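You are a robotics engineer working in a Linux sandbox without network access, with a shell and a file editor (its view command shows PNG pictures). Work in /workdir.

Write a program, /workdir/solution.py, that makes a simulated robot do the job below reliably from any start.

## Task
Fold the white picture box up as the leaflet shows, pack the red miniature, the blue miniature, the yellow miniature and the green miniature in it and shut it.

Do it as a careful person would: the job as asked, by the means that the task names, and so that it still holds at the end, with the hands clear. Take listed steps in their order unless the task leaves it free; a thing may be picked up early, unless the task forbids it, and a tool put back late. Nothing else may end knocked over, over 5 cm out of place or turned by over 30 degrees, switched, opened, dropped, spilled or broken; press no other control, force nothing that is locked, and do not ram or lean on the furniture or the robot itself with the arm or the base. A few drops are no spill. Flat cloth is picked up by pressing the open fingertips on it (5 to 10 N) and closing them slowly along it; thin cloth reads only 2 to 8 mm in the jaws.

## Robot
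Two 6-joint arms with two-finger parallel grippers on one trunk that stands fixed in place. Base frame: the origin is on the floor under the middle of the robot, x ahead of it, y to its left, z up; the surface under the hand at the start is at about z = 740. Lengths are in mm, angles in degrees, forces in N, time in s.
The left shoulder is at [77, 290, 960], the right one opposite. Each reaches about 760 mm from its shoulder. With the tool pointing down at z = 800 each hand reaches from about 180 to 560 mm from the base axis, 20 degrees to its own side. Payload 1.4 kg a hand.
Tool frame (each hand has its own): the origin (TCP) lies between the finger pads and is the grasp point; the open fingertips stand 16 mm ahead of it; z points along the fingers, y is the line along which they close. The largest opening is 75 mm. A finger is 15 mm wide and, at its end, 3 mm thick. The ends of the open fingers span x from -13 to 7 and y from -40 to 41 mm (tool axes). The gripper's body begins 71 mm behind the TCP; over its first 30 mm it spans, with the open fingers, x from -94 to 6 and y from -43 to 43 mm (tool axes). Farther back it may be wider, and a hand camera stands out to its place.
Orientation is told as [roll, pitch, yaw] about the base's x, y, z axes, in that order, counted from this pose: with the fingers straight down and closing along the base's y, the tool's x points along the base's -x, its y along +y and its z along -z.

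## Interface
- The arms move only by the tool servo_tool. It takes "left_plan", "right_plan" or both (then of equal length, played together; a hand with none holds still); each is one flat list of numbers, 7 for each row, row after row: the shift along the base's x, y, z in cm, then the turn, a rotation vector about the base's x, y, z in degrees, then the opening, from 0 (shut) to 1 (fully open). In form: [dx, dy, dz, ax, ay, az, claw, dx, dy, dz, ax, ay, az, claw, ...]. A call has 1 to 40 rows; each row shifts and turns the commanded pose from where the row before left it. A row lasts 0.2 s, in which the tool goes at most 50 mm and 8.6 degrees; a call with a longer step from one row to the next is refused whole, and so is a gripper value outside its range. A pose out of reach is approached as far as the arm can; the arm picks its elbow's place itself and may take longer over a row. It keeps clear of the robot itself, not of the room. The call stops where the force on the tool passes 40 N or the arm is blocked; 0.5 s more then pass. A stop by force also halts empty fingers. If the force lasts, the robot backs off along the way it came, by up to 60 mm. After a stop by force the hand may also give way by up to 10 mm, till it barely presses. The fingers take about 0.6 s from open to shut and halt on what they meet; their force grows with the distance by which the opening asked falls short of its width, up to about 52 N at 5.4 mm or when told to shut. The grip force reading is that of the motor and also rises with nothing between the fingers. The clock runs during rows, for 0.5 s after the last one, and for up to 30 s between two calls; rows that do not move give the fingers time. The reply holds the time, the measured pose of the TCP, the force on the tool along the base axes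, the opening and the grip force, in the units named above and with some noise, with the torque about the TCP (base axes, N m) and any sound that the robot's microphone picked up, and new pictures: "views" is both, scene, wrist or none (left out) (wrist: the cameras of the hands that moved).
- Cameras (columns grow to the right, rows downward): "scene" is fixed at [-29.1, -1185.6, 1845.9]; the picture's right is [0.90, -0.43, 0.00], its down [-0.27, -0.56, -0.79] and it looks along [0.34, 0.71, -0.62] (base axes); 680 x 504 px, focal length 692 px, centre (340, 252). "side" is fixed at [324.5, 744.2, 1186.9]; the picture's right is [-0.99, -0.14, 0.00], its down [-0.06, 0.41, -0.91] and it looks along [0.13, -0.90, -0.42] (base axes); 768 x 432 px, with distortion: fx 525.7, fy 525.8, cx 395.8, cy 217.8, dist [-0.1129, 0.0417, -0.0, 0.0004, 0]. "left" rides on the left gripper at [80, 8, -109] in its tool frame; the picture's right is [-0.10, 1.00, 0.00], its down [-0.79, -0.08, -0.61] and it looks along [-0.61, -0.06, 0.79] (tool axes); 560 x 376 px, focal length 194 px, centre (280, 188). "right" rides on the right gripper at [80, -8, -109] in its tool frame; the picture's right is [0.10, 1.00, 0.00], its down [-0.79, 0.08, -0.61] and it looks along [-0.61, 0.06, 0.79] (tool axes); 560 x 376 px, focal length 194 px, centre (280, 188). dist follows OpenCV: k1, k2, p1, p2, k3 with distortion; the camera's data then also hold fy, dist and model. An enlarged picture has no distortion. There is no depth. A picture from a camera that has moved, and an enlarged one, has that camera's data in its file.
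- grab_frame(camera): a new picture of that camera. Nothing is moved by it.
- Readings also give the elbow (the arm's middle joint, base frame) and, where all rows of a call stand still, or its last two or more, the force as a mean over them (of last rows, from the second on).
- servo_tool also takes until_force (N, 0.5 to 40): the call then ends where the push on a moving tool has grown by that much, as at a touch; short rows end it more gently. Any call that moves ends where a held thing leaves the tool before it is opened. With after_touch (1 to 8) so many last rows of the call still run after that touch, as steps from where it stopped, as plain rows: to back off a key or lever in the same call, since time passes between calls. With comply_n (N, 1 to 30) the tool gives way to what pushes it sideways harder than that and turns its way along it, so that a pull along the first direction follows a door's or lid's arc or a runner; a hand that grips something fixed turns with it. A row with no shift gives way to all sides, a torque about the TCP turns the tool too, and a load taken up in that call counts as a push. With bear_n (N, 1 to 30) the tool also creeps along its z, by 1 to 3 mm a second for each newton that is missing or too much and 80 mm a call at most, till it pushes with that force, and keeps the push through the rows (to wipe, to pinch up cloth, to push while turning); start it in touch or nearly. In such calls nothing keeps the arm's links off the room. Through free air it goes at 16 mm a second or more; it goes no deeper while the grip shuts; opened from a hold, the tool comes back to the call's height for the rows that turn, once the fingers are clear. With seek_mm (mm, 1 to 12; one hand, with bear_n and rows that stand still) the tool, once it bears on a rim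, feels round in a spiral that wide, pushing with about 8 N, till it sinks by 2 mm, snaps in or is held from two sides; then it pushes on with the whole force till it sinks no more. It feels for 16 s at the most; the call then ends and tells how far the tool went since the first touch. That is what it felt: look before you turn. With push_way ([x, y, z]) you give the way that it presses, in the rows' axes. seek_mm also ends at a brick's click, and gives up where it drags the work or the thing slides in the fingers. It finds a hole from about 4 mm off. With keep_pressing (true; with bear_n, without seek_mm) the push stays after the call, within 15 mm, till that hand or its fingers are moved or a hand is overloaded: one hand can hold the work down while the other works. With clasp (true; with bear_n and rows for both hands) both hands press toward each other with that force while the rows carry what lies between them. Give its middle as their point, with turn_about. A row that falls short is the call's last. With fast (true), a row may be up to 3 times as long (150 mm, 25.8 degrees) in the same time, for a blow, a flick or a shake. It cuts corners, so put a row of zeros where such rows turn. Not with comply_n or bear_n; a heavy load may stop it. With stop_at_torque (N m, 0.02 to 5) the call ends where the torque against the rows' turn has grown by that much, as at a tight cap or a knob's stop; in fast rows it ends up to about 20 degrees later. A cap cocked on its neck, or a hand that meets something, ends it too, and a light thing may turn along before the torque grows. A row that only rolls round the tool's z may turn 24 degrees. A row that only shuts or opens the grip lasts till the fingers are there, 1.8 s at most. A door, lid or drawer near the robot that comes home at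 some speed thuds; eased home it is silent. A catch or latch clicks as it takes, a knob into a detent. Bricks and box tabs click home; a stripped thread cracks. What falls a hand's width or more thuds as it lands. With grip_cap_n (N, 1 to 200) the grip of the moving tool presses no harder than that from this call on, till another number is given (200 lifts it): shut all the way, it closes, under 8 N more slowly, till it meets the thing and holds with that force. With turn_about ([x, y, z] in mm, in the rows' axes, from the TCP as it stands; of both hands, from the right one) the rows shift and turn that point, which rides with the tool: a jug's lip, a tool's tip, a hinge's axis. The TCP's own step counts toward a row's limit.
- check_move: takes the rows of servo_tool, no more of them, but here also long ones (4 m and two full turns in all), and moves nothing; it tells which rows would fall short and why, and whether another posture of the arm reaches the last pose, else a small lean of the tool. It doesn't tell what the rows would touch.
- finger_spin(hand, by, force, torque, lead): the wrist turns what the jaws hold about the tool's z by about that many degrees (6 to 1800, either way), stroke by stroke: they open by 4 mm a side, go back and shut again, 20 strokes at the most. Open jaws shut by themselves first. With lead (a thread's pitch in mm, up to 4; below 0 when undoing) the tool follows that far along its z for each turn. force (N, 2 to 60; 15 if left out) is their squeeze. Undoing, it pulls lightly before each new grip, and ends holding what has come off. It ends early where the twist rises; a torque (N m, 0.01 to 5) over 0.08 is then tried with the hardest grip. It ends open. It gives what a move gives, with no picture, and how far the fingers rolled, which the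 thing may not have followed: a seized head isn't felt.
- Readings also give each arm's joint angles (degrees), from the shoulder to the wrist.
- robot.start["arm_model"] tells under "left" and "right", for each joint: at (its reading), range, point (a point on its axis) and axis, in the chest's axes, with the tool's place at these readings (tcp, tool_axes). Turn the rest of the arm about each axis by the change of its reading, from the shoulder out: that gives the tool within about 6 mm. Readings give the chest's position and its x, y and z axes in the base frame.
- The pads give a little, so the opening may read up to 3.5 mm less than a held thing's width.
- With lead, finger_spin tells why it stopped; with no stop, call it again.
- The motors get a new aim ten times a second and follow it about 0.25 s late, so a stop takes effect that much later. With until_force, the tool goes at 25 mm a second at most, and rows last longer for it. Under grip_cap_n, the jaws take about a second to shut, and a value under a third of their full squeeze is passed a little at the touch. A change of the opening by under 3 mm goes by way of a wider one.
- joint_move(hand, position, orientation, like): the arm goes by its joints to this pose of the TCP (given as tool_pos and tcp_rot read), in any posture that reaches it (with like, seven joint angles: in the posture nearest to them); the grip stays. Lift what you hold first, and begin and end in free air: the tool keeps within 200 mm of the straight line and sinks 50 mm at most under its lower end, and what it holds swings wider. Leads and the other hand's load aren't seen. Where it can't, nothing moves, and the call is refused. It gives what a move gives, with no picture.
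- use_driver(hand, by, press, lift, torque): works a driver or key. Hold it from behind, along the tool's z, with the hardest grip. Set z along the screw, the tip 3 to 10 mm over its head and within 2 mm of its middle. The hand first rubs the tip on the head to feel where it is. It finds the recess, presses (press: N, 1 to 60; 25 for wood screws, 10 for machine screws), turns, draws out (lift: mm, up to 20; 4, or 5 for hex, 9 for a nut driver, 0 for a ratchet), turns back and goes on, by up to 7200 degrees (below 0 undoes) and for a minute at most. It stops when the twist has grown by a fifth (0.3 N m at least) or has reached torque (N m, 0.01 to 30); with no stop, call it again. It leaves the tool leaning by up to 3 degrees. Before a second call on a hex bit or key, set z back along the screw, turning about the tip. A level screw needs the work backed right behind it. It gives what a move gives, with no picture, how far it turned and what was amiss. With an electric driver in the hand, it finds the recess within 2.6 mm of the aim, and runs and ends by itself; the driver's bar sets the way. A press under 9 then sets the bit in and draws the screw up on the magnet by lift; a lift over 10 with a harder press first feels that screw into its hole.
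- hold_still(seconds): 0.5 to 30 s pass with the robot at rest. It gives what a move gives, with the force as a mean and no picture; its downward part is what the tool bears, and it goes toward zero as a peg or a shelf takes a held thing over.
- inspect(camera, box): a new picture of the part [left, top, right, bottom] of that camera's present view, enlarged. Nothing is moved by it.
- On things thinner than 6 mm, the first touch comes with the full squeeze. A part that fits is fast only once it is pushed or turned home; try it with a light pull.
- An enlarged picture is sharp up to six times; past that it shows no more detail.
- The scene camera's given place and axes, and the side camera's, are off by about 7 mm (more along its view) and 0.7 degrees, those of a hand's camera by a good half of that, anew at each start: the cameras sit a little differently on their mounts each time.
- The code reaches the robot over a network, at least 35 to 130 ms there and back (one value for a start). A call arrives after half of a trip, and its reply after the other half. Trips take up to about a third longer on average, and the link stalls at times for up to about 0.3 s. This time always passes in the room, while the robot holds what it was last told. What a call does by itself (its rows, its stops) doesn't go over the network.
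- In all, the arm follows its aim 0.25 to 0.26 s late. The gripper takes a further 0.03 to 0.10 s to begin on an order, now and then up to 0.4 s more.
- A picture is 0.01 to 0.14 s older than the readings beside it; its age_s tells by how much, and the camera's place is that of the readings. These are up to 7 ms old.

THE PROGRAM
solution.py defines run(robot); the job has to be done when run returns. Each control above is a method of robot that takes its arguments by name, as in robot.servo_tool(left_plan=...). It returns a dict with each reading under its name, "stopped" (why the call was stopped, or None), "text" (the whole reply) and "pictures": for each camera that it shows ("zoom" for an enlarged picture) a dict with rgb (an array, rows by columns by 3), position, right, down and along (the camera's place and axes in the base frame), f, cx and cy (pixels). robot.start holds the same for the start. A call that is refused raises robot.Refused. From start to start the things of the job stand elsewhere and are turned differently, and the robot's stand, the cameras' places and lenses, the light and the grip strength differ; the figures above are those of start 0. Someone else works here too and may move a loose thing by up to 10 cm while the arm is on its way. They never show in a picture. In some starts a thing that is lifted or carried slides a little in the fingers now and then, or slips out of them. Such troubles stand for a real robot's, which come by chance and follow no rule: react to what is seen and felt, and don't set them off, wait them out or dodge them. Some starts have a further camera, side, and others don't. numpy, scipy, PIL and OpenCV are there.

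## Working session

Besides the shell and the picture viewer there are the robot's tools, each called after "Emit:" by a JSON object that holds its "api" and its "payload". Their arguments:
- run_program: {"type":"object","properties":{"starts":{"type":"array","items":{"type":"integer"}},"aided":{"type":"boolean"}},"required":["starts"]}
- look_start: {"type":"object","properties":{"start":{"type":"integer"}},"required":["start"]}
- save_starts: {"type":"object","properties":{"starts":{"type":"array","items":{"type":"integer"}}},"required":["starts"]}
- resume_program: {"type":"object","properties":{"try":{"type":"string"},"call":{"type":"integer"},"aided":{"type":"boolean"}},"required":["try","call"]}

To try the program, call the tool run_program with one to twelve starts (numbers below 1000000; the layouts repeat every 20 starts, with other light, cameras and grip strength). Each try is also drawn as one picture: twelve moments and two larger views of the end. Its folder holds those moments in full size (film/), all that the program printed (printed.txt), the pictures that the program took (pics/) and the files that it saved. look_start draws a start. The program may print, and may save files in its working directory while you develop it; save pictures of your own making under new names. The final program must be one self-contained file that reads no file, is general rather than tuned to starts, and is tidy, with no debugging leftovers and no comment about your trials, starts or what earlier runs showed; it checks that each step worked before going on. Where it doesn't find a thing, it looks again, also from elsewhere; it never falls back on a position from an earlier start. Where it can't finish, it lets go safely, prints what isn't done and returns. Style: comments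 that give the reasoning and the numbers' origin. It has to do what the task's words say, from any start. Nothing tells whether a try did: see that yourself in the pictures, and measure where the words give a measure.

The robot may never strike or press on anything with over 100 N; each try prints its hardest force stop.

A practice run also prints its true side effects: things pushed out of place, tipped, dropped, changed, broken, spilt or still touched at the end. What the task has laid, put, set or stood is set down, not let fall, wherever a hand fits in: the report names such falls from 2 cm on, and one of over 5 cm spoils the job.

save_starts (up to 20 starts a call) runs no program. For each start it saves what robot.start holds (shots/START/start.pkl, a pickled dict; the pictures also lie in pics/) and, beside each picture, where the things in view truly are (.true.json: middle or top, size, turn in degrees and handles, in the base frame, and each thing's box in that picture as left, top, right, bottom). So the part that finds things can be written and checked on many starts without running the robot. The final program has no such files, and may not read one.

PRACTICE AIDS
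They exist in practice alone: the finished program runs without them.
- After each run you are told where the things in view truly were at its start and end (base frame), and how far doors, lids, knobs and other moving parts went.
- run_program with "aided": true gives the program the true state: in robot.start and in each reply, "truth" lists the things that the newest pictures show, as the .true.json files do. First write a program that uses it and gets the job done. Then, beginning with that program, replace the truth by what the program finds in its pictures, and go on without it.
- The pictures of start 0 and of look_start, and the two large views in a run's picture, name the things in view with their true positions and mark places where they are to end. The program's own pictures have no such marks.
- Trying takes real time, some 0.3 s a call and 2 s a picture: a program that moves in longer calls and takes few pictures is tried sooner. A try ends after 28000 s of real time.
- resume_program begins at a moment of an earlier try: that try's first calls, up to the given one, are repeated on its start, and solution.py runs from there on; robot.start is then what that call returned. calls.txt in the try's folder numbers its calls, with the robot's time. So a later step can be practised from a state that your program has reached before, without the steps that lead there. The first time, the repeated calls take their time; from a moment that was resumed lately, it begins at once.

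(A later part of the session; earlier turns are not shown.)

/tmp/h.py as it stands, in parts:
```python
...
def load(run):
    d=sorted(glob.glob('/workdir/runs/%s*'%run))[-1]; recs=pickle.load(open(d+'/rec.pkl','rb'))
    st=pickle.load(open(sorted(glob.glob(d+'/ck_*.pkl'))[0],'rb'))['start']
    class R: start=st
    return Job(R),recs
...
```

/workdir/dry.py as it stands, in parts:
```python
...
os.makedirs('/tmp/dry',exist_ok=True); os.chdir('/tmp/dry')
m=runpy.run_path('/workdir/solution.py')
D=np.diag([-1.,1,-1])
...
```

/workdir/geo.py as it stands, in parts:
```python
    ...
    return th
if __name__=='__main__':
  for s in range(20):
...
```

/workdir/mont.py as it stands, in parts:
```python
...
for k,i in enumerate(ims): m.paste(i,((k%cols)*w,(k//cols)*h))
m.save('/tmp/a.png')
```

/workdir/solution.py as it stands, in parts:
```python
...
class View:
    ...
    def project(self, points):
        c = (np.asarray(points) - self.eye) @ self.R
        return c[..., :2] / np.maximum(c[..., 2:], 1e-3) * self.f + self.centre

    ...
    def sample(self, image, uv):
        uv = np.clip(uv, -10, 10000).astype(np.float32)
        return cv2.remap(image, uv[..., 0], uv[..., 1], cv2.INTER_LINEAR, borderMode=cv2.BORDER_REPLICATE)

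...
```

```bash
cd /workdir && for s in $(seq 40 63); do echo -n "$s: "; W=400 ./lg $s '== locate' '== fold_front' | grep -o -E 'side\+=[-0-9]+' | tail -3 | tr '\n' ' '; W=400 ./lg $s '== fold_ears' '== fold_front' | grep -o -E 'ear\+=[-0-9]+' | tail -1 | tr '\n' ' ';  W=170 ./lg $s '== fold_front' 'TROUBLE|== raise_lid' | grep -E '^ front=' | head -1; echo; done | grep -v '^$'
```

```text
40: side+=45 side+=140 side+=83 
41: side+=148 side+=98 side+=88 
42: side+=72 side+=86 side+=82 ear+=89  front=90 top=64 inner=10 ear+=98 ear-=90 side+=83 side-=92 o18.4 g0 e (2 -2 -4) F (4 -5 3)
43: side+=83 side+=68 side+=78 ear+=87  front=91 top=53 inner=10 ear+=100 ear-=91 side+=78 side-=92 o17.5 g0 e (-2 -6 -2) F (-5 4 2)
44: side+=84 side+=72 side+=79 ear+=88  front=91 top=55 inner=15 ear+=100 ear-=90 side+=79 side-=92 o18.0 g0 e (-0 -0 -1) F (1 -3 6)
45: side+=84 side+=70 side+=80 ear+=88  front=91 top=59 inner=13 ear+=101 ear-=91 side+=80 side-=92 o18.0 g0 e (-1 -0 -1) F (1 -3 4)
46: side+=146 side+=87 side+=72 ear+=-9  front=88 top=63 inner=8 ear+=-16 ear-=91 side+=67 side-=92 o17.7 g0 e (1 -1 0) F (-3 1 3)
47: side+=84 side+=74 side+=81 ear+=88  front=91 top=62 inner=10 ear+=100 ear-=90 side+=81 side-=92 o17.8 g0 e (4 0 -2) F (1 -3 4)
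48: side+=84 side+=71 side+=81 ear+=87  front=91 top=56 inner=9 ear+=100 ear-=90 side+=80 side-=92 o17.7 g0 e (-3 -2 -0) F (4 0 2)
49: side+=28 side+=148 side+=88 
50: side+=83 side+=70 side+=79 ear+=88  front=91 top=60 inner=13 ear+=101 ear-=90 side+=81 side-=92 o17.5 g0 e (1 -0 -2) F (3 -4 4)
51: side+=89 side+=73 side+=84 ear+=87  front=89 top=65 inner=9 ear+=93 ear-=90 side+=85 side-=92 o17.9 g1 e (1 -1 -2) F (-3 2 3)
52: side+=82 side+=72 side+=77 ear+=88  front=85 top=32 inner=4 ear+=101 ear-=89 side+=78 side-=92 o17.7 g1 e (3 -2 2) F (-3 1 2)
53: side+=85 side+=72 side+=81 ear+=88  front=91 top=58 inner=13 ear+=101 ear-=90 side+=80 side-=92 o18.3 g0 e (2 1 -2) F (3 -5 4)
54: side+=81 side+=68 side+=77 ear+=88  front=91 top=63 inner=10 ear+=101 ear-=90 side+=82 side-=92 o18.1 g0 e (0 -2 -4) F (2 -4 3)
55: side+=82 side+=68 side+=77 ear+=88  front=91 top=47 inner=17 ear+=100 ear-=91 side+=77 side-=92 o17.7 g0 e (-2 1 1) F (1 -1 7)
56: 
57: side+=82 side+=70 side+=78 ear+=88  front=91 top=50 inner=17 ear+=100 ear-=90 side+=78 side-=92 o17.8 g0 e (-2 3 1) F (1 -1 6)
58: side+=82 side+=68 side+=78 ear+=88  front=91 top=52 inner=15 ear+=100 ear-=90 side+=78 side-=92 o17.9 g0 e (-1 2 -0) F (1 -2 6)
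59: side+=81 side+=67 side+=77 ear+=87  front=91 top=44 inner=16 ear+=99 ear-=90 side+=76 side-=92 o18.1 g0 e (-1 3 2) F (2 -1 6)
60: side+=17 side+=14 side+=13 
61: side+=81 side+=70 side+=77 ear+=87  front=91 top=50 inner=10 ear+=100 ear-=90 side+=78 side-=92 o17.9 g0 e (-2 -4 -2) F (-1 2 4)
62: side+=82 side+=68 side+=78 ear+=88  front=91 top=49 inner=18 ear+=100 ear-=90 side+=78 side-=92 o18.0 g0 e (-0 2 -1) F (2 -5 5)
63: side+=135 side+=80 side+=66 ear+=89 
```

```bash
cd /workdir; ls runs/076_start55/pics | tail -40 | tr '\n' ' '
```

```text
430_scene.json 430_scene.png 436_left.json 436_left.png 439_left.json 439_left.png 440_right.json 440_right.png 444_right.json 444_right.png 462_zoom.json 462_zoom.png 464_zoom.json 464_zoom.png 467_zoom.json 467_zoom.png 471_zoom.json 471_zoom.png 473_zoom.json 473_zoom.png 475_zoom.json 475_zoom.png 477_zoom.json 477_zoom.png 489_left.json 489_left.png 490_right.json 490_right.png 493_left.json 493_left.png 494_scene.json 494_scene.png 498_left.json 498_left.png 499_right.json 499_right.png 502_left.json 502_left.png 503_scene.json 503_scene.png 
```

```bash
cd /workdir && cat > /tmp/tl.py <<'E'
import pickle,sys,glob
for s in sys.argv[2:]:
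    rec=pickle.load(open(glob.glob('/workdir/runs/076_start%s/rec.pkl'%s)[0],'rb'))
    last=None; out=[]
    for r in rec:
        T=r['truth']; v=[T.get(k) for k in sys.argv[1].split()]
        t='/'.join('?' if x is None else '%.0f'%x for x in v)
        if t!=last and max(x or 0 for x in v)>60: out.append('v%d:%s'%(r['n'],t))
        last=t
    print(s,' '.join(out[:34]))
E
python3 /tmp/tl.py 'side+ side- front' 55 58 59; W=150 ./lg 58 '== fold_ears' '== fold_front'
```

```text
55 v22:82/0/0 v26:82/-0/0 v27:82/24/0 v29:81/40/0 v31:81/82/0 v35:?/82/0 v36:?/77/0 v37:77/77/0 v38:77/77/-0 v39:76/?/-0 v40:76/77/-0 v41:?/78/-0 v44:?/78/5 v45:82/82/53 v46:82/82/42 v47:82/82/18 v51:82/82/15 v52:82/82/14 v58:81/82/15 v59:?/82/15 v62:?/82/13 v64:81/82/13 v65:79/82/14 v68:79/81/26 v69:?/82/13 v71:79/82/13 v72:?/82/13 v74:79/82/13
58 v26:82/1/0 v30:82/-0/0 v31:82/24/0 v33:81/29/0 v35:81/50/0 v37:81/82/0 v38:81/82/? v39:81/?/0 v40:78/?/0 v41:?/82/0 v43:78/78/0 v44:78/?/-0 v46:78/78/-0 v47:?/76/-0 v50:?/76/5 v51:82/82/53 v52:82/82/47 v53:82/82/19 v58:82/82/17 v68:79/82/18 v71:79/82/33 v72:?/82/17 v74:79/82/17 v76:79/82/26
59 v18:81/0/0 v22:81/-0/0 v23:81/24/0 v25:80/44/0 v27:80/83/0 v28:80/83/? v29:80/?/0 v31:?/83/0 v33:78/80/0 v34:78/80/-0 v35:77/?/-0 v36:77/80/-0 v37:?/78/-0 v38:77/78/-0 v39:75/78/0 v40:?/78/0 v42:?/79/5 v43:81/83/53 v44:81/83/43 v45:81/83/16 v46:81/?/14 v50:81/82/14 v52:80/82/28 v53:80/?/15 v55:80/83/15 v57:80/82/22 v58:80/?/14 v60:?/83/14 v62:80/82/14 v63:80/?/14 v65:?/83/14 v67:80/82/14 v68:80/?/14 v70:80/83/14
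== fold_ears #198 09:36:00 t=334
v039 #204 l 0.85 (368 3 -0) ERR front+5
v040 #211 l 0.89 (367 2 -0) ear+=88 
v042 #220 l 0.92 (368 1 -0) back=1 ear-=90 
v043 #224 l 0.90 (368 1 -0) side-=78 side+=78 ERR side-+6
v045 #234 r 0.91 (370 -0 -0) heel+=89 
v047 #243 r 0.88 (370 1 -0) heel-=93 
== fold_front #244 09:38:57 t=465
```

```bash
cd /workdir; W=190 ./lg 60 '== fold_far' 'TROUBLE' | cut -c1-190; echo; W=170 ./lg 56 '== locate' 'TROUBLE' | head -34
```

```text
 y(1 -7 -2) y(2 -4 -1) r(-3 -8 -6) r(-2 -6 -1) g(6 -7 -2) g(4 -4 5) b(1 -7 1) b(1 -5 1)== fold_far_side #13 09:27:20 t=16
 >> 20 right hand OOR: row 6 (row 6: the arm would meet the robot's body; short by 3.0 mm and 0.0 degrees)
 F(-2 1 24) F(-2 -1 24) r52/g4 r50/g3 r49/g4 r48/g6 r46/g7 r46/g8 r46/g8 r44/g11 l39/g0 l36/g1 l35/g5 l35/g9 l35/g15 r39/g1 r39/g10 r38/g15 side+=17 o34.7 g15 e (-3 5 -4) F (2 -1 20)
 >> 67 row 5R: the arm was blocked (hand on something outside)
v018 #69 l 0.96 (341 -7 5) side+=14 
 F(0 -1 24) F(1 0 23) l37/g1 l35/g1 l35/g10 l35/g15 r37/g0 r36/g9 r36/g9 r36/g15 side+=13 o34.7 g15 e (-2 3 -4) F (5 -1 18)
 >> 106 heard: thud, thud
v029 #112 lr 0.15/0.21/0.12 (348 -2 -2) off(159 -210 172) 
TROUBLE #112 Trouble('the box is not to be seen') ['fold_far_side', 'crease', 'slide', 'drag']

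== locate #0 09:27:56 t=0
== calibrate #0 09:27:58 t=0
v001 #3 lr 0.98 (442 47 -5) off(-7 5 0) 
== find_board #9 09:28:16 t=12
 g(0 -3 0) g(5 -3 -3) y(5 -8 -1) y(5 -1 0) r(5 -4 1) r(6 2 3) b(6 -5 -3) b(8 2 0)== fold_far_side #13 09:28:23 t=17
v009 #17 lr 0.96 (439 32 -5) off(-10 -10 0) 
 >> 19 row 4R: the force on the tool passed its limit at 40 N (the readings are from after the stop)
 >> 32 right hand OOR: row 5 (row 5: the arm would meet the robot's body; short by 9.0 mm and 1.0 degrees)
 >> 43 right hand OOR: row 5 (row 5: the arm would meet the robot's body; short by 11.0 mm and 1.0 degrees)
 >> 54 right hand OOR: row 5 (row 5: the arm would meet the robot's body; short by 7.0 mm and 1.0 degrees)
 >> 65 right hand OOR: row 5 (row 5: the arm would meet the robot's body; short by 6.0 mm and 1.0 degrees)
v029 #74 lr 0.94 (353 15 9) ERR wing-+5
 >> 76 right hand OOR: row 5 (row 5: the arm would meet the robot's body; short by 5.0 mm and 1.0 degrees)
v031 #81 lr 0.93 (352 16 9) ERR wing-+5
TROUBLE #81 Trouble('the blank does not slide into place') ['fold_far_side', 'crease', 'slide']
```

View /workdir/runs/076_start60/film.png

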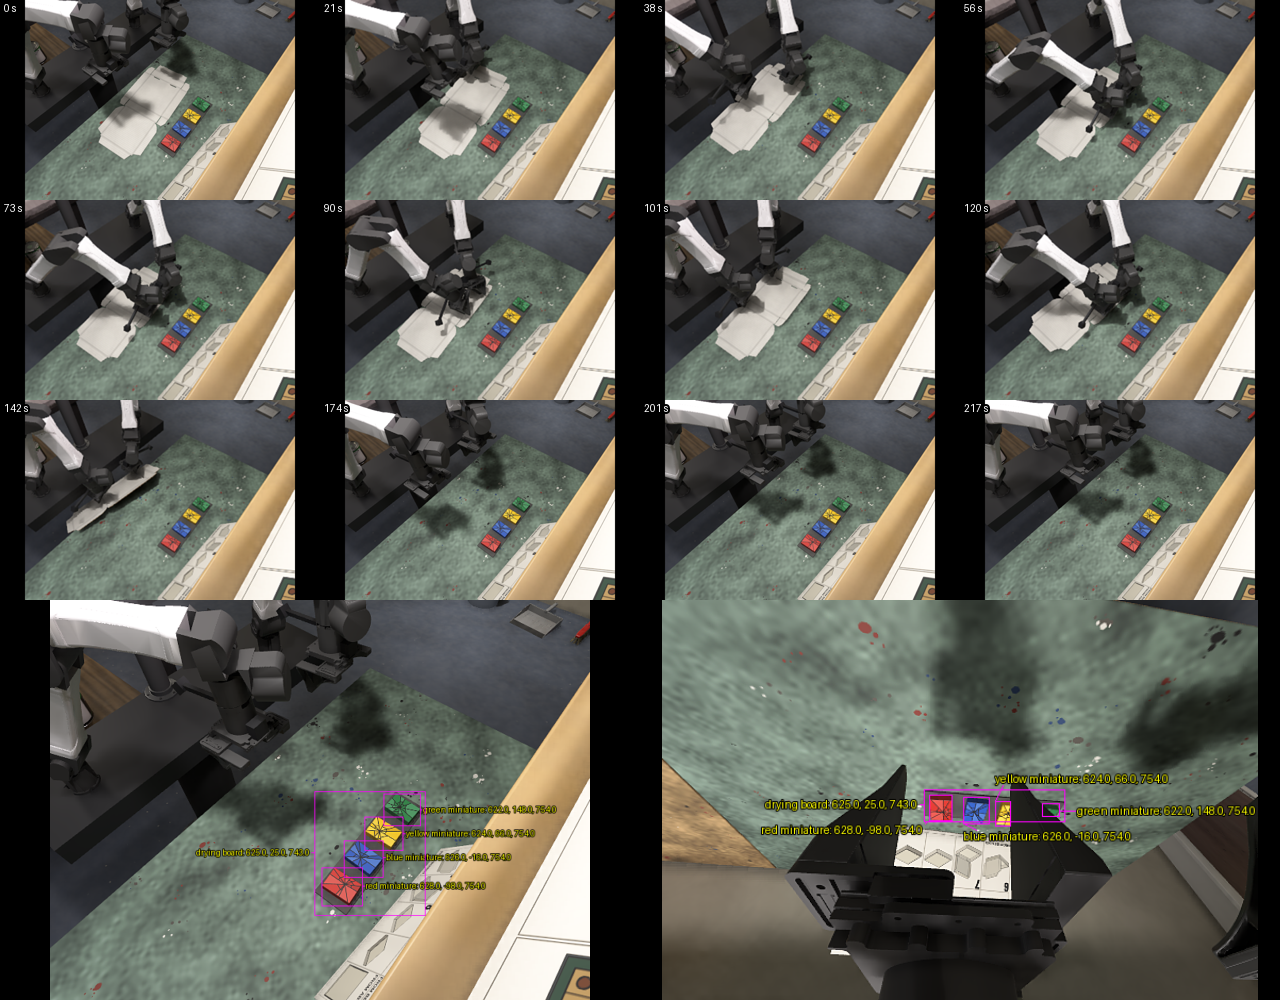

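```bash
cd /workdir && cat geo.py | head -40; cat /tmp/h.py; cat > /tmp/top.py <<'E'
import pickle,sys,runpy,numpy as np,cv2
m=runpy.run_path('/workdir/solution.py'); View=m['View']
def top(n,cams=('scene',),s=0.4,x0=100,x1=800,y0=-500,y1=500):
    st=pickle.load(open(f'/workdir/shots/{n}/start.pkl','rb')); out=[]
    xs=np.arange(x1,x0,-1/s); ys=np.arange(y1,y0,-1/s); X,Y=np.meshgrid(xs,ys,indexing='ij'); P=np.stack([X,Y,X*0+740],-1)
    for c in cams:
        v=View(st['pictures'][c]); im=v.sample(v.rgb,v.project(P)).copy()
        for x in (200,300): cv2.line(im,(0,int((x1-x)*s)),(im.shape[1],int((x1-x)*s)),(255,0,0),1)
        cv2.putText(im,str(n),(5,20),0,.7,(255,255,0),2); out.append(im)
    return out
if __name__=='__main__':
    ims=[top(n,s=0.3)[0] for n in range(20)]
    cv2.imwrite('/tmp/a.png',np.vstack([np.hstack(ims[i:i+4]) for i in range(0,20,4)])[...,::-1])
E
python3 /tmp/top.py
```

```text
import json,pickle,collections
import numpy as np
acc=collections.defaultdict(list)
def truth(s):
    th={}
    for c in ['scene','left','right','side']:
        for t in json.load(open(f'/workdir/shots/{s}/pics/000_{c}.true.json'))['things']: th[t['name']]=t
    return th
if __name__=='__main__':
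  for s in range(20):
    th=truth(s)
    b=th['white picture box']; a=np.radians(b['yaw']+180)
    R=np.array([[np.cos(a),-np.sin(a),0],[np.sin(a),np.cos(a),0],[0,0,1]])
    o=np.array(b['centre']);o[2]=740
    for n,t in th.items():
        if 'box' not in n: continue
        for k in ['centre','pivot','top']:
            if k in t: acc[n,k].append(R.T@(np.array(t[k])-o))
        if 'handles' in t: acc[n,'h'].append(R.T@(np.array(t['handles'][0])-o))
        if 'axis' in t: acc[n,'ax'].append(R.T@(np.array(t['axis'])))
  for k in sorted(acc): print(k,np.round(np.mean(acc[k],0),1),len(acc[k]))
  print([t for t in truth(13).values() if 'dry' in t['name']])
import pickle,sys,os,numpy as np,runpy
os.makedirs('/tmp/dry',exist_ok=True); os.chdir('/tmp/dry')
src=''.join(open('/workdir/src/%s.py'%n).read() for n in('arm','box','eye','find','job'))
exec(src)
np.set_printoptions(precision=1,suppress=True,linewidth=160)
class Rb:
    def __init__(s,n=4): s.start=pickle.load(open('/workdir/shots/%d/start.pkl'%n,'rb'))
def job(x=345,y=0,n=4):
    j=Job(Rb(n)); j.box[:]=x,y,740,0; return j
def cq(a): return a.chain.solve(*a.command,a.q)
def cloud(R,t,names=None):
    P=[];N=[]
    for i,n in enumerate(BLANK.names):
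        if names and n not in names: continue
        o=BLANK.outline[i]; lo,hi=o.min(0),o.max(0)
        g=np.array([(x,y) for x in np.linspace(lo[0]+.1,hi[0]-.1,int((hi[0]-lo[0])/4)+2) for y in np.linspace(lo[1]+.1,hi[1]-.1,int((hi[1]-lo[1])/4)+2)])
        g=g[BLANK.covers(i,g)]; P.append(np.c_[g,np.full(len(g),1.4)]@R[i].T+t[i]); N+=[n]*len(g)
    return np.vstack(P),np.array(N)
def near(balls,P,N,skip=()):
    d=np.linalg.norm(balls[:,None,:3]-P,axis=2)-balls[:,3:]
    d[list(skip)]=999
    i,k=np.unravel_index(d.argmin(),d.shape); return '%.0f(b%d,%s)'%(d[i,k],i,N[k])
def angs(**k): return np.array([k.get(n.replace('+','P').replace('-','M'),k.get(n.rstrip('+-'),0)) for n in BLANK.names],float)
import glob
def load(run):
    d=sorted(glob.glob('/workdir/runs/%s*'%run))[-1]; recs=pickle.load(open(d+'/rec.pkl','rb'))
    st=pickle.load(open(sorted(glob.glob(d+'/ck_*.pkl'))[0],'rb'))['start']
    class R: start=st
    return Job(R),recs
def shots_of(j,r,after=True):
    e=j.eye; e.x[:],e.P[:]=r['before'][:2]
    for a,q in zip((j.left,j.right),r['before'][2]): e.seen_at[a]=q
    if after: e.x[:]=r['x']
    out=[]
    for rgb,free,name,q,slip,f,c in r['shots']:
        a=getattr(j,name); a.slip=slip; v=View(dict(rgb=rgb,position=[0,0,0],right=[1,0,0],down=[0,1,0],along=[0,0,1],f=f,cx=c[0]+.5,cy=c[1]+.5)); v.free=free; e.aim(v,a,q); out.append((v,a,q))
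    return out
```

View /tmp/a.png

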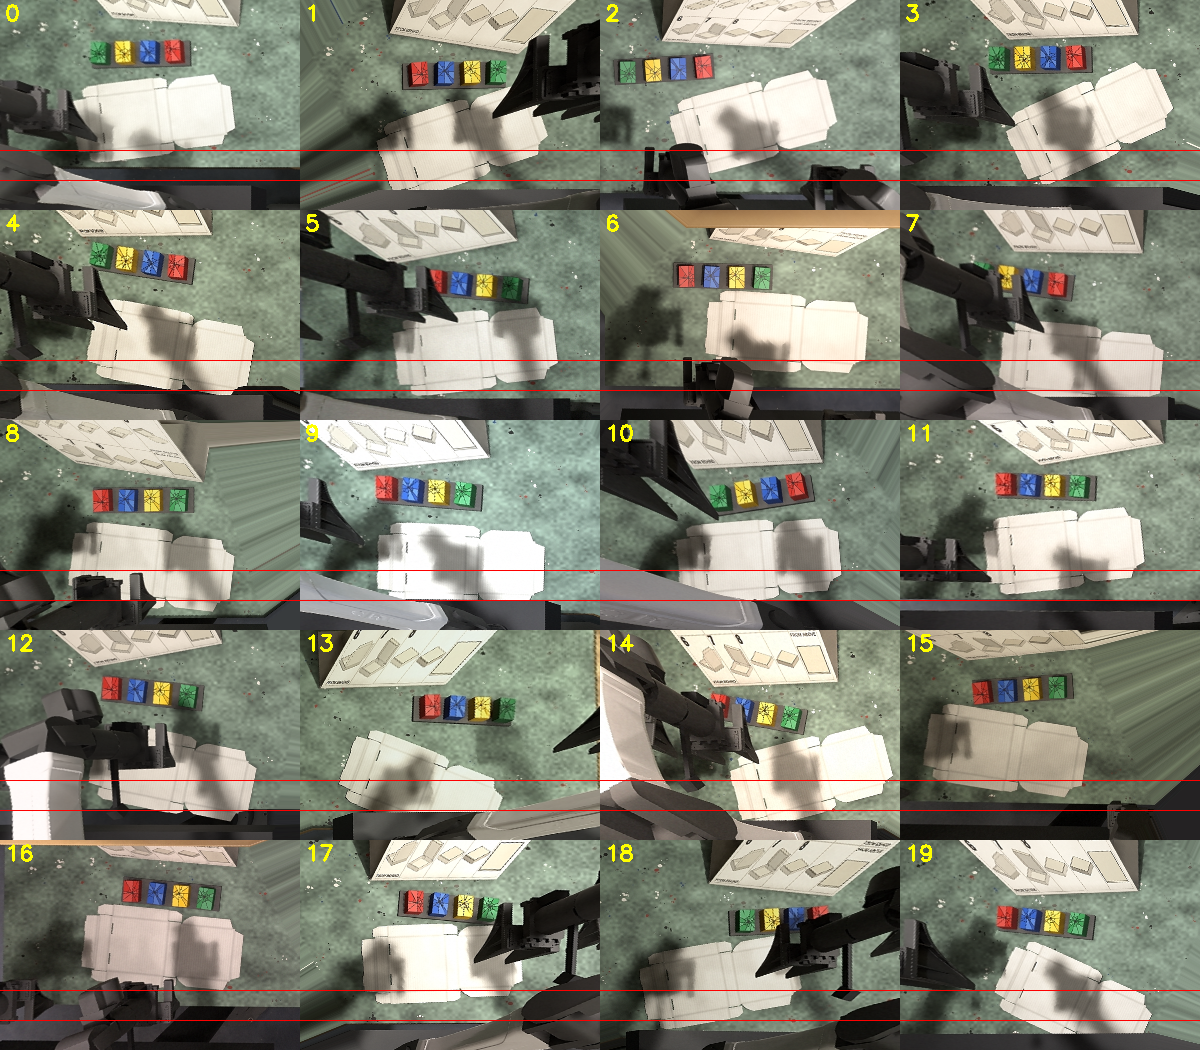

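```bash
cd /workdir && W=200 ./lg 52 '== fold_far' '== fold_near' | sed 's/(the readings are from after the stop)//; s/ hand OOR: row [0-9]* (row [0-9]*: the arm would meet//' | head -30
```

```text
 y(4 -9 0) y(6 1 -1) b(9 -7 -1) b(8 4 -1) g(7 -11 -2) g(8 -1 0) r(8 -4 1) r(9 5 2)== fold_far_side #13 09:27:42 t=17
v009 #17 lr 0.98 (330 -12 -11) off(-4 -12 1) 
v011 #24 lr 0.98 (325 -3 -9) off(-5 -8 0) 
 F(-0 -0 24) F(-0 0 18) r51/g2 r49/g4 r48/g5 r47/g7 r46/g9 l39/g0 l37/g1 l37/g9 l36/g13 r37/g0 r36/g5 r36/g10 r33/g54 >> 69 row 3R: HL
 F(3 -1 23) F(-5 -1 17) r51/g1 r49/g2 r48/g3 r46/g6 r46/g6 r44/g5 r44/g4 r43/g7 r43/g7 l39/g1 l37/g0 l36/g3 l36/g10 l33/g4 l31/g1 l29/g1 l28/g1 l26/g0v033 #123 l 0.97 (330 1 -3) 
v035 #127 lr 0.97 (332 -3 -3) off(-6 -9 -1) 
 F(-2 0 23) F(2 1 18) r51/g2 r49/g5 r48/g6 r48/g7 r46/g7 r46/g9 l41/g0 l39/g1 l39/g9 l38/g9 l37/g13 r39/g2 r39/g9 r37/g8 r36/g8 r36/g8 r33/g9 r33/g20 side+=9 o32.9 g0 e (-2 5 -7) F (3 -1 18)
 F(-4 1 23) F(1 1 19) r50/g0 r48/g3 r46/g1 r45/g4 r44/g8 r43/g7 r41/g5 r40/g8 r38/g4 l37/g1 l37/g10 l36/g12 l35/g12 l33/g10 l43/g5 l29/g1 l27/g0 l25/g0v047 #208 l 0.97 (326 12 -5) 
 F(-2 0 24) F(-2 0 18) r50/g0 r48/g2 r46/g3 r45/g4 r44/g6 r43/g8 r43/g8 r41/g10 l41/g0 l39/g5 l39/g13 r40/g0 r38/g0 r36/g1 r35/g9 r35/g16 >> 257 row 3R: HL
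 F(-2 1 24) F(1 -1 17) r50/g3 r49/g3 r48/g3 r46/g4 r44/g4 r44/g5 r43/g7 r42/g9 l39/g10 l39/g10 l38/g15 r38/g4 r36/g1 r35/g14 side+=14 o37.0 g12 e (-5 6 -8) F (3 -1 20)
 F(1 -1 24) F(3 2 17) r50/g2 r48/g3 r47/g5 r46/g7 r45/g8 r43/g5 r42/g6 r42/g6 r39/g3v068 #318 l 0.97 (330 3 -2) 
 F(2 -0 24) F(1 1 18) r50/g0 r48/g0 r47/g4 r45/g2 r44/g5 r43/g6 r42/g9 l37/g1 l35/g1 l33/g2 l33/g9 l32/g11 l32/g11 l28/g2 l26/g2 l24/g1v075 #355 l 0.98 (340 -7 -3) 
 F(0 -3 23) F(2 2 16) r50/g3 r48/g2 r46/g3 r45/g4 r44/g7 r43/g8 r43/g8 r41/g6 r40/g8v078 #374 l 0.98 (340 -7 -3) 
 F(-2 -2 23) F(-2 -1 17) r50/g1 r48/g2 r46/g2 r44/g5 r44/g6 r43/g7 r42/g9 l39/g2 l38/g9 l37/g9 l37/g10 l36/g14 r37/g0 >> 397 row 1R: HL
 F(-1 1 24) F(-1 -0 18) r52/g2 r50/g3 r48/g3 r46/g4 r45/g5 r44/g7 r44/g7 r42/g5 r42/g5 l40/g7 l40/g11 l40/g16 r40/g3 r38/g2 r38/g5 r36/g6 r35/g7 r35/g21 side+=14 o39.1 g10 e (-6 4 -8) F (2 -0 21)
 F(-1 -2 23) F(-5 -1 17) r50/g1 r49/g2 r47/g4 r45/g3 r44/g4 r43/g6 r42/g9 l37/g0 l35/g1 l34/g1 l33/g6 l32/g10 l32/g10 l29/g3 l27/g2 l25/g2v091 #471 l 0.98 (336 -1 -2) 
TROUBLE #471 Trouble('the side+ stands at -0 degrees') ['fold_far_side', 'crease', 'check']
v093 #475 lr 0.99 (335 4 -2) off(-9 -1 -0) 
 F(0 -0 24) F(-1 -0 20) r51/g2 r49/g2 r48/g4 r46/g4 r45/g7 r45/g8 r43/g9 l39/g1 l39/g9 l37/g10 l37/g16 r37/g3 r37/g9 r35/g6 r35/g16 >> 501 row 3R: HL
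 F(-3 -0 23) F(-4 -1 18) r50/g0 r48/g1 r45/g2 r43/g2 r42/g3 r40/g6 r40/g8 r39/g9 l38/g2 l37/g13 r39/g0 r37/g1 r36/g5 r35/g15 side+=13 o37.0 g10 e (-5 4 -7) F (4 -2 18)
 F(2 -2 23) F(-6 -0 19) r50/g0 r49/g1 r47/g3 r46/g4 r45/g6 r44/g6 r43/g8 r42/g10 l40/g0 l39/g2 l38/g10 l38/g13 r41/g2 r40/g6 r39/g5 r38/g5 r36/g2 r35/g12 r35/g22 side+=14 o37.0 g9 e (-3 5 -7) F (3 -1 
 F(-1 0 23) F(-2 1 19) r51/g2 r49/g2 r47/g2 r46/g5 r45/g7 r44/g10 l37/g1 l35/g1 l33/g4 l33/g10 l32/g10 l30/g4 l28/g1 l26/g1 l24/g0v113 #614 l 0.97 (333 -6 -4) 
 F(-4 2 23) F(0 1 18) r51/g1 r49/g3 r47/g2 r46/g5 r44/g6 r44/g8 r44/g8 r41/g8 r41/g8 l41/g1 l40/g11 l40/g12 l39/g11 l37/g12 l37/g12 l37/g21 r41/g0 r39/g2 r39/g10 r37/g8 r37/g8 r35/g15 side+=14 o33.6 g
v116 #653 l 0.97 (320 -3 -3) side+=6 
 F(-1 0 22) F(0 1 20) r50/g2 r48/g2 r61/g0 r46/g4 r44/g4 r43/g6 r43/g8 r41/g5 r40/g8 l38/g1 l36/g1 l36/g7 l36/g14 r38/g3 r38/g10 r38/g10 r35/g9 r35/g22 side+=17 o35.3 g13 e (-3 3 -7) F (2 -1 20)
v127 #713 l 0.97 (324 0 -6) side+=19 
 F(4 -2 23) l43/g0 l41/g1 l40/g6 l40/g10 l39/g8 l37/g9 l37/g8 l36/g22 side+=29 o35.1 g14 e (3 3 -5) F (3 -3 17)
v137 #757 l 0.95 (328 -5 -2) side+=23 
 F(-1 -1 22) l38/g0 l37/g6 l37/g10 l36/g10 l34/g6 l34/g7 l34/g20 side+=37 o33.2 g17 e (-0 4 -4) F (3 -2 14)
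 side+=77 o31.5 g8 e (-1 -1 -5) F (3 -1 9)
```

```bash
cd /workdir && for s in 63 62 53; do echo "-- $s"; W=200 ./lg $s '== fold_far' '== fold_near' | sed 's/(the readings are from after the stop)//; s/ hand OOR: row [0-9]* (row [0-9]*: the arm would meet//; s/^.*== fold/== fold/' | head -30; done
```

```text
-- 63
== fold_far_side #13 09:27:49 t=17
v009 #17 lr 0.98 (340 -40 27) off(2 25 2) 
TROUBLE #17 Trouble('the box has moved') ['fold_far_side', 'crease', 'slide', 'drag']
v011 #23 lr 0.99 (345 -51 26) off(7 14 1) 
v013 #27 lr 0.98 (341 -38 26) off(3 27 1) 
v017 #39 lr 0.96 (343 24 -2) off(-3 27 2) 
v019 #46 lr 0.98 (347 8 0) off(2 23 1) 
 >> 51 row 12L: the force on the tool passed its limit at 40 N  (hand on the other arm)
 F(2 -0 1) F(3 1 2)v022 #54 l 0.97 (350 7 1) 
v024 #58 lr 0.95 (345 7 1) off(1 23 3) 
 F(-2 3 25) F(-2 -3 28) r52/g6 r51/g8 r49/g9 l38/g0 l37/g3 l36/g11 l36/g15 r38/g2 r37/g6 r37/g12 r37/g15 side+=11 o36.0 g13 e (-5 4 -6) F (3 2 22)
 >> 99 right the robot's body; short by 7.0 mm and 2.0 degrees)
 F(-3 4 25) F(-4 -2 27) r52/g6 r50/g10 >> 111 row 1R: the force on the tool passed its limit at 40 N 
v038 #118 lr 0.97 (345 3 4) off(2 21 2) 
 >> 122 right the robot's body; short by 9.0 mm and 3.0 degrees)
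 F(-4 3 24) F(-4 -3 28) r52/g5 r50/g4 r49/g4 r47/g5 r46/g3 r44/g4 r43/g7 r42/g9 l38/g7 l38/g13 r38/g2 r36/g2 r35/g11 r35/g15 side+=18 o37.8 g11 e (-7 3 -5) F (2 3 21)
 side+=60 o34.6 g13 e (-2 3 4) F (-4 6 18)
v043 #160 l 0.94 (356 0 5) side+=29 
 >> 167 right the robot's body; short by 5.0 mm and 1.0 degrees)
 >> 168 right the robot's body; short by 17.0 mm and 5.0 degrees)
 >> 178 right the robot's body; short by 7.0 mm and 2.0 degrees)
 >> 179 right the robot's body; short by 9.0 mm and 2.0 degrees)
 F(-1 3 23) l41/g1 l40/g7 l39/g12 l38/g12 l38/g11 l36/g6 l36/g6 l32/g1 l32/g13 side+=45 o31.3 g13 e (2 -2 -1) F (4 1 14)
 side+=89 o28.4 g14 e (-0 -0 5) F (-4 3 17)
v053 #207 l 0.89 (345 12 4) side+=51 
v055 #211 lr 0.97 (340 12 4) off(2 21 2) 
 >> 213 right the robot's body; short by 11.0 mm and 2.0 degrees)
 >> 214 right the robot's body; short by 10.0 mm and 3.0 degrees)
 >> 215 right the robot's body; short by 24.0 mm and 7.0 degrees)
 side+=135 o2.9 g52 e (-4 -4 5) F (-4 3 23)
-- 62
== fold_far_side #13 09:27:21 t=18
 >> 20 row 5R: the force on the tool passed its limit at 40 N 
 >> 31 right the robot's body; short by 10.0 mm and 1.0 degrees)
 F(-2 -0 26) F(-1 0 23) r50/g2 r48/g2 r47/g4 r46/g5 r45/g6 r44/g9 l38/g1 l37/g3 l37/g8 l35/g8 l34/g11 l34/g10 l30/g0 l29/g0 l26/g0v018 #61 l 0.97 (343 4 2) 
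 F(1 -1 24) F(-5 -1 22) r51/g2 r49/g2 r48/g3 r46/g3 r45/g5 r44/g5 r43/g7 r42/g10 l39/g1 l37/g1 l37/g8 l35/g7 l35/g7 l32/g2 l31/g1 l29/g0 l27/g0v021 #88 l 0.97 (343 4 2) 
 F(-3 1 24) F(-2 -1 22) r50/g2 r49/g2 r47/g2 r45/g3 r44/g4 r42/g4 r41/g5 r40/g6 r40/g8 l40/g7 l40/g11 l40/g13 r40/g4 r40/g10 r40/g14 side+=18 o37.5 g8 e (-3 5 -6) F (2 -2 20)
v024 #120 l 0.97 (340 5 2) side+=10 
 F(1 -0 24) F(0 -0 22) l36/g0 l36/g4 l35/g13 r38/g10 r38/g10 r37/g18 side+=15 o35.0 g12 e (-3 5 -5) F (2 -1 20)
 F(-2 -1 24) F(-0 -0 23) l41/g1 l39/g0 l38/g9 l38/g9 l37/g8 l37/g8 l37/g19 r41/g0 r40/g2 r39/g8 r38/g10 r38/g12 r37/g10 r37/g10 r37/g20 side+=22 o34.4 g17 e (-1 5 -5) F (1 -0 20)
 side+=62 o32.9 g9 e (0 1 -0) F (-1 1 11)
v030 #171 l 0.90 (332 8 -0) side+=34 
 side+=138 o2.5 g51 e (-3 -1 -1) F (0 -1 16)
v032 #187 l 0.94 (332 8 -1) side+=82 
== fold_near_side #187 09:34:34 t=290
-- 53
== fold_far_side #13 09:27:47 t=17
 F(1 1 25) F(-3 -1 24) r51/g2 r50/g2 r48/g2 r47/g4 r45/g3 r44/g4 r43/g6 r42/g8 r41/g10 l38/g0 l37/g3 l36/g10 l35/g9 l34/g11 l34/g12 l31/g2 l29/g2 l28/g1v018 #66 l 0.98 (342 -2 -2) 
 F(-4 0 25) F(-1 -1 23) r51/g2 r50/g1 r48/g1 r46/g4 r45/g4 r44/g7 r43/g8 r42/g11 l39/g1 l38/g12 >> 83 row 1L: HL
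 F(-0 1 24) F(-1 -1 26) r51/g2 r48/g1 r46/g4 r45/g6 r44/g8 r44/g11 l40/g4 l39/g14 r41/g7 r40/g8 r40/g14 side+=19 o38.5 g9 e (-4 6 -5) F (4 -1 20)
v024 #114 l 0.97 (337 -4 -0) side+=15 
 F(-2 1 24) F(1 0 24) l36/g5 l36/g11 l33/g1 l33/g13 r36/g0 r34/g5 r34/g10 r33/g13v027 #130 l 0.97 (335 -4 -0) 
 F(0 -0 24) F(-0 0 24) l41/g8 l41/g10 l40/g12 l39/g12 l38/g11 l36/g12 l36/g12 l36/g23 r40/g0 r38/g0 r37/g10 r37/g10 r36/g26 side+=27 o34.3 g12 e (-1 6 -5) F (4 -2 19)
 side+=68 o31.9 g8 e (1 2 -0) F (2 -0 14)
v030 #160 l 0.93 (333 -4 0) side+=37 
 side+=142 o2.0 g60 e (3 -7 8) F (1 -0 12)
v032 #176 l 0.93 (344 -7 1) side+=85 
== fold_near_side #176 09:34:33 t=263
```

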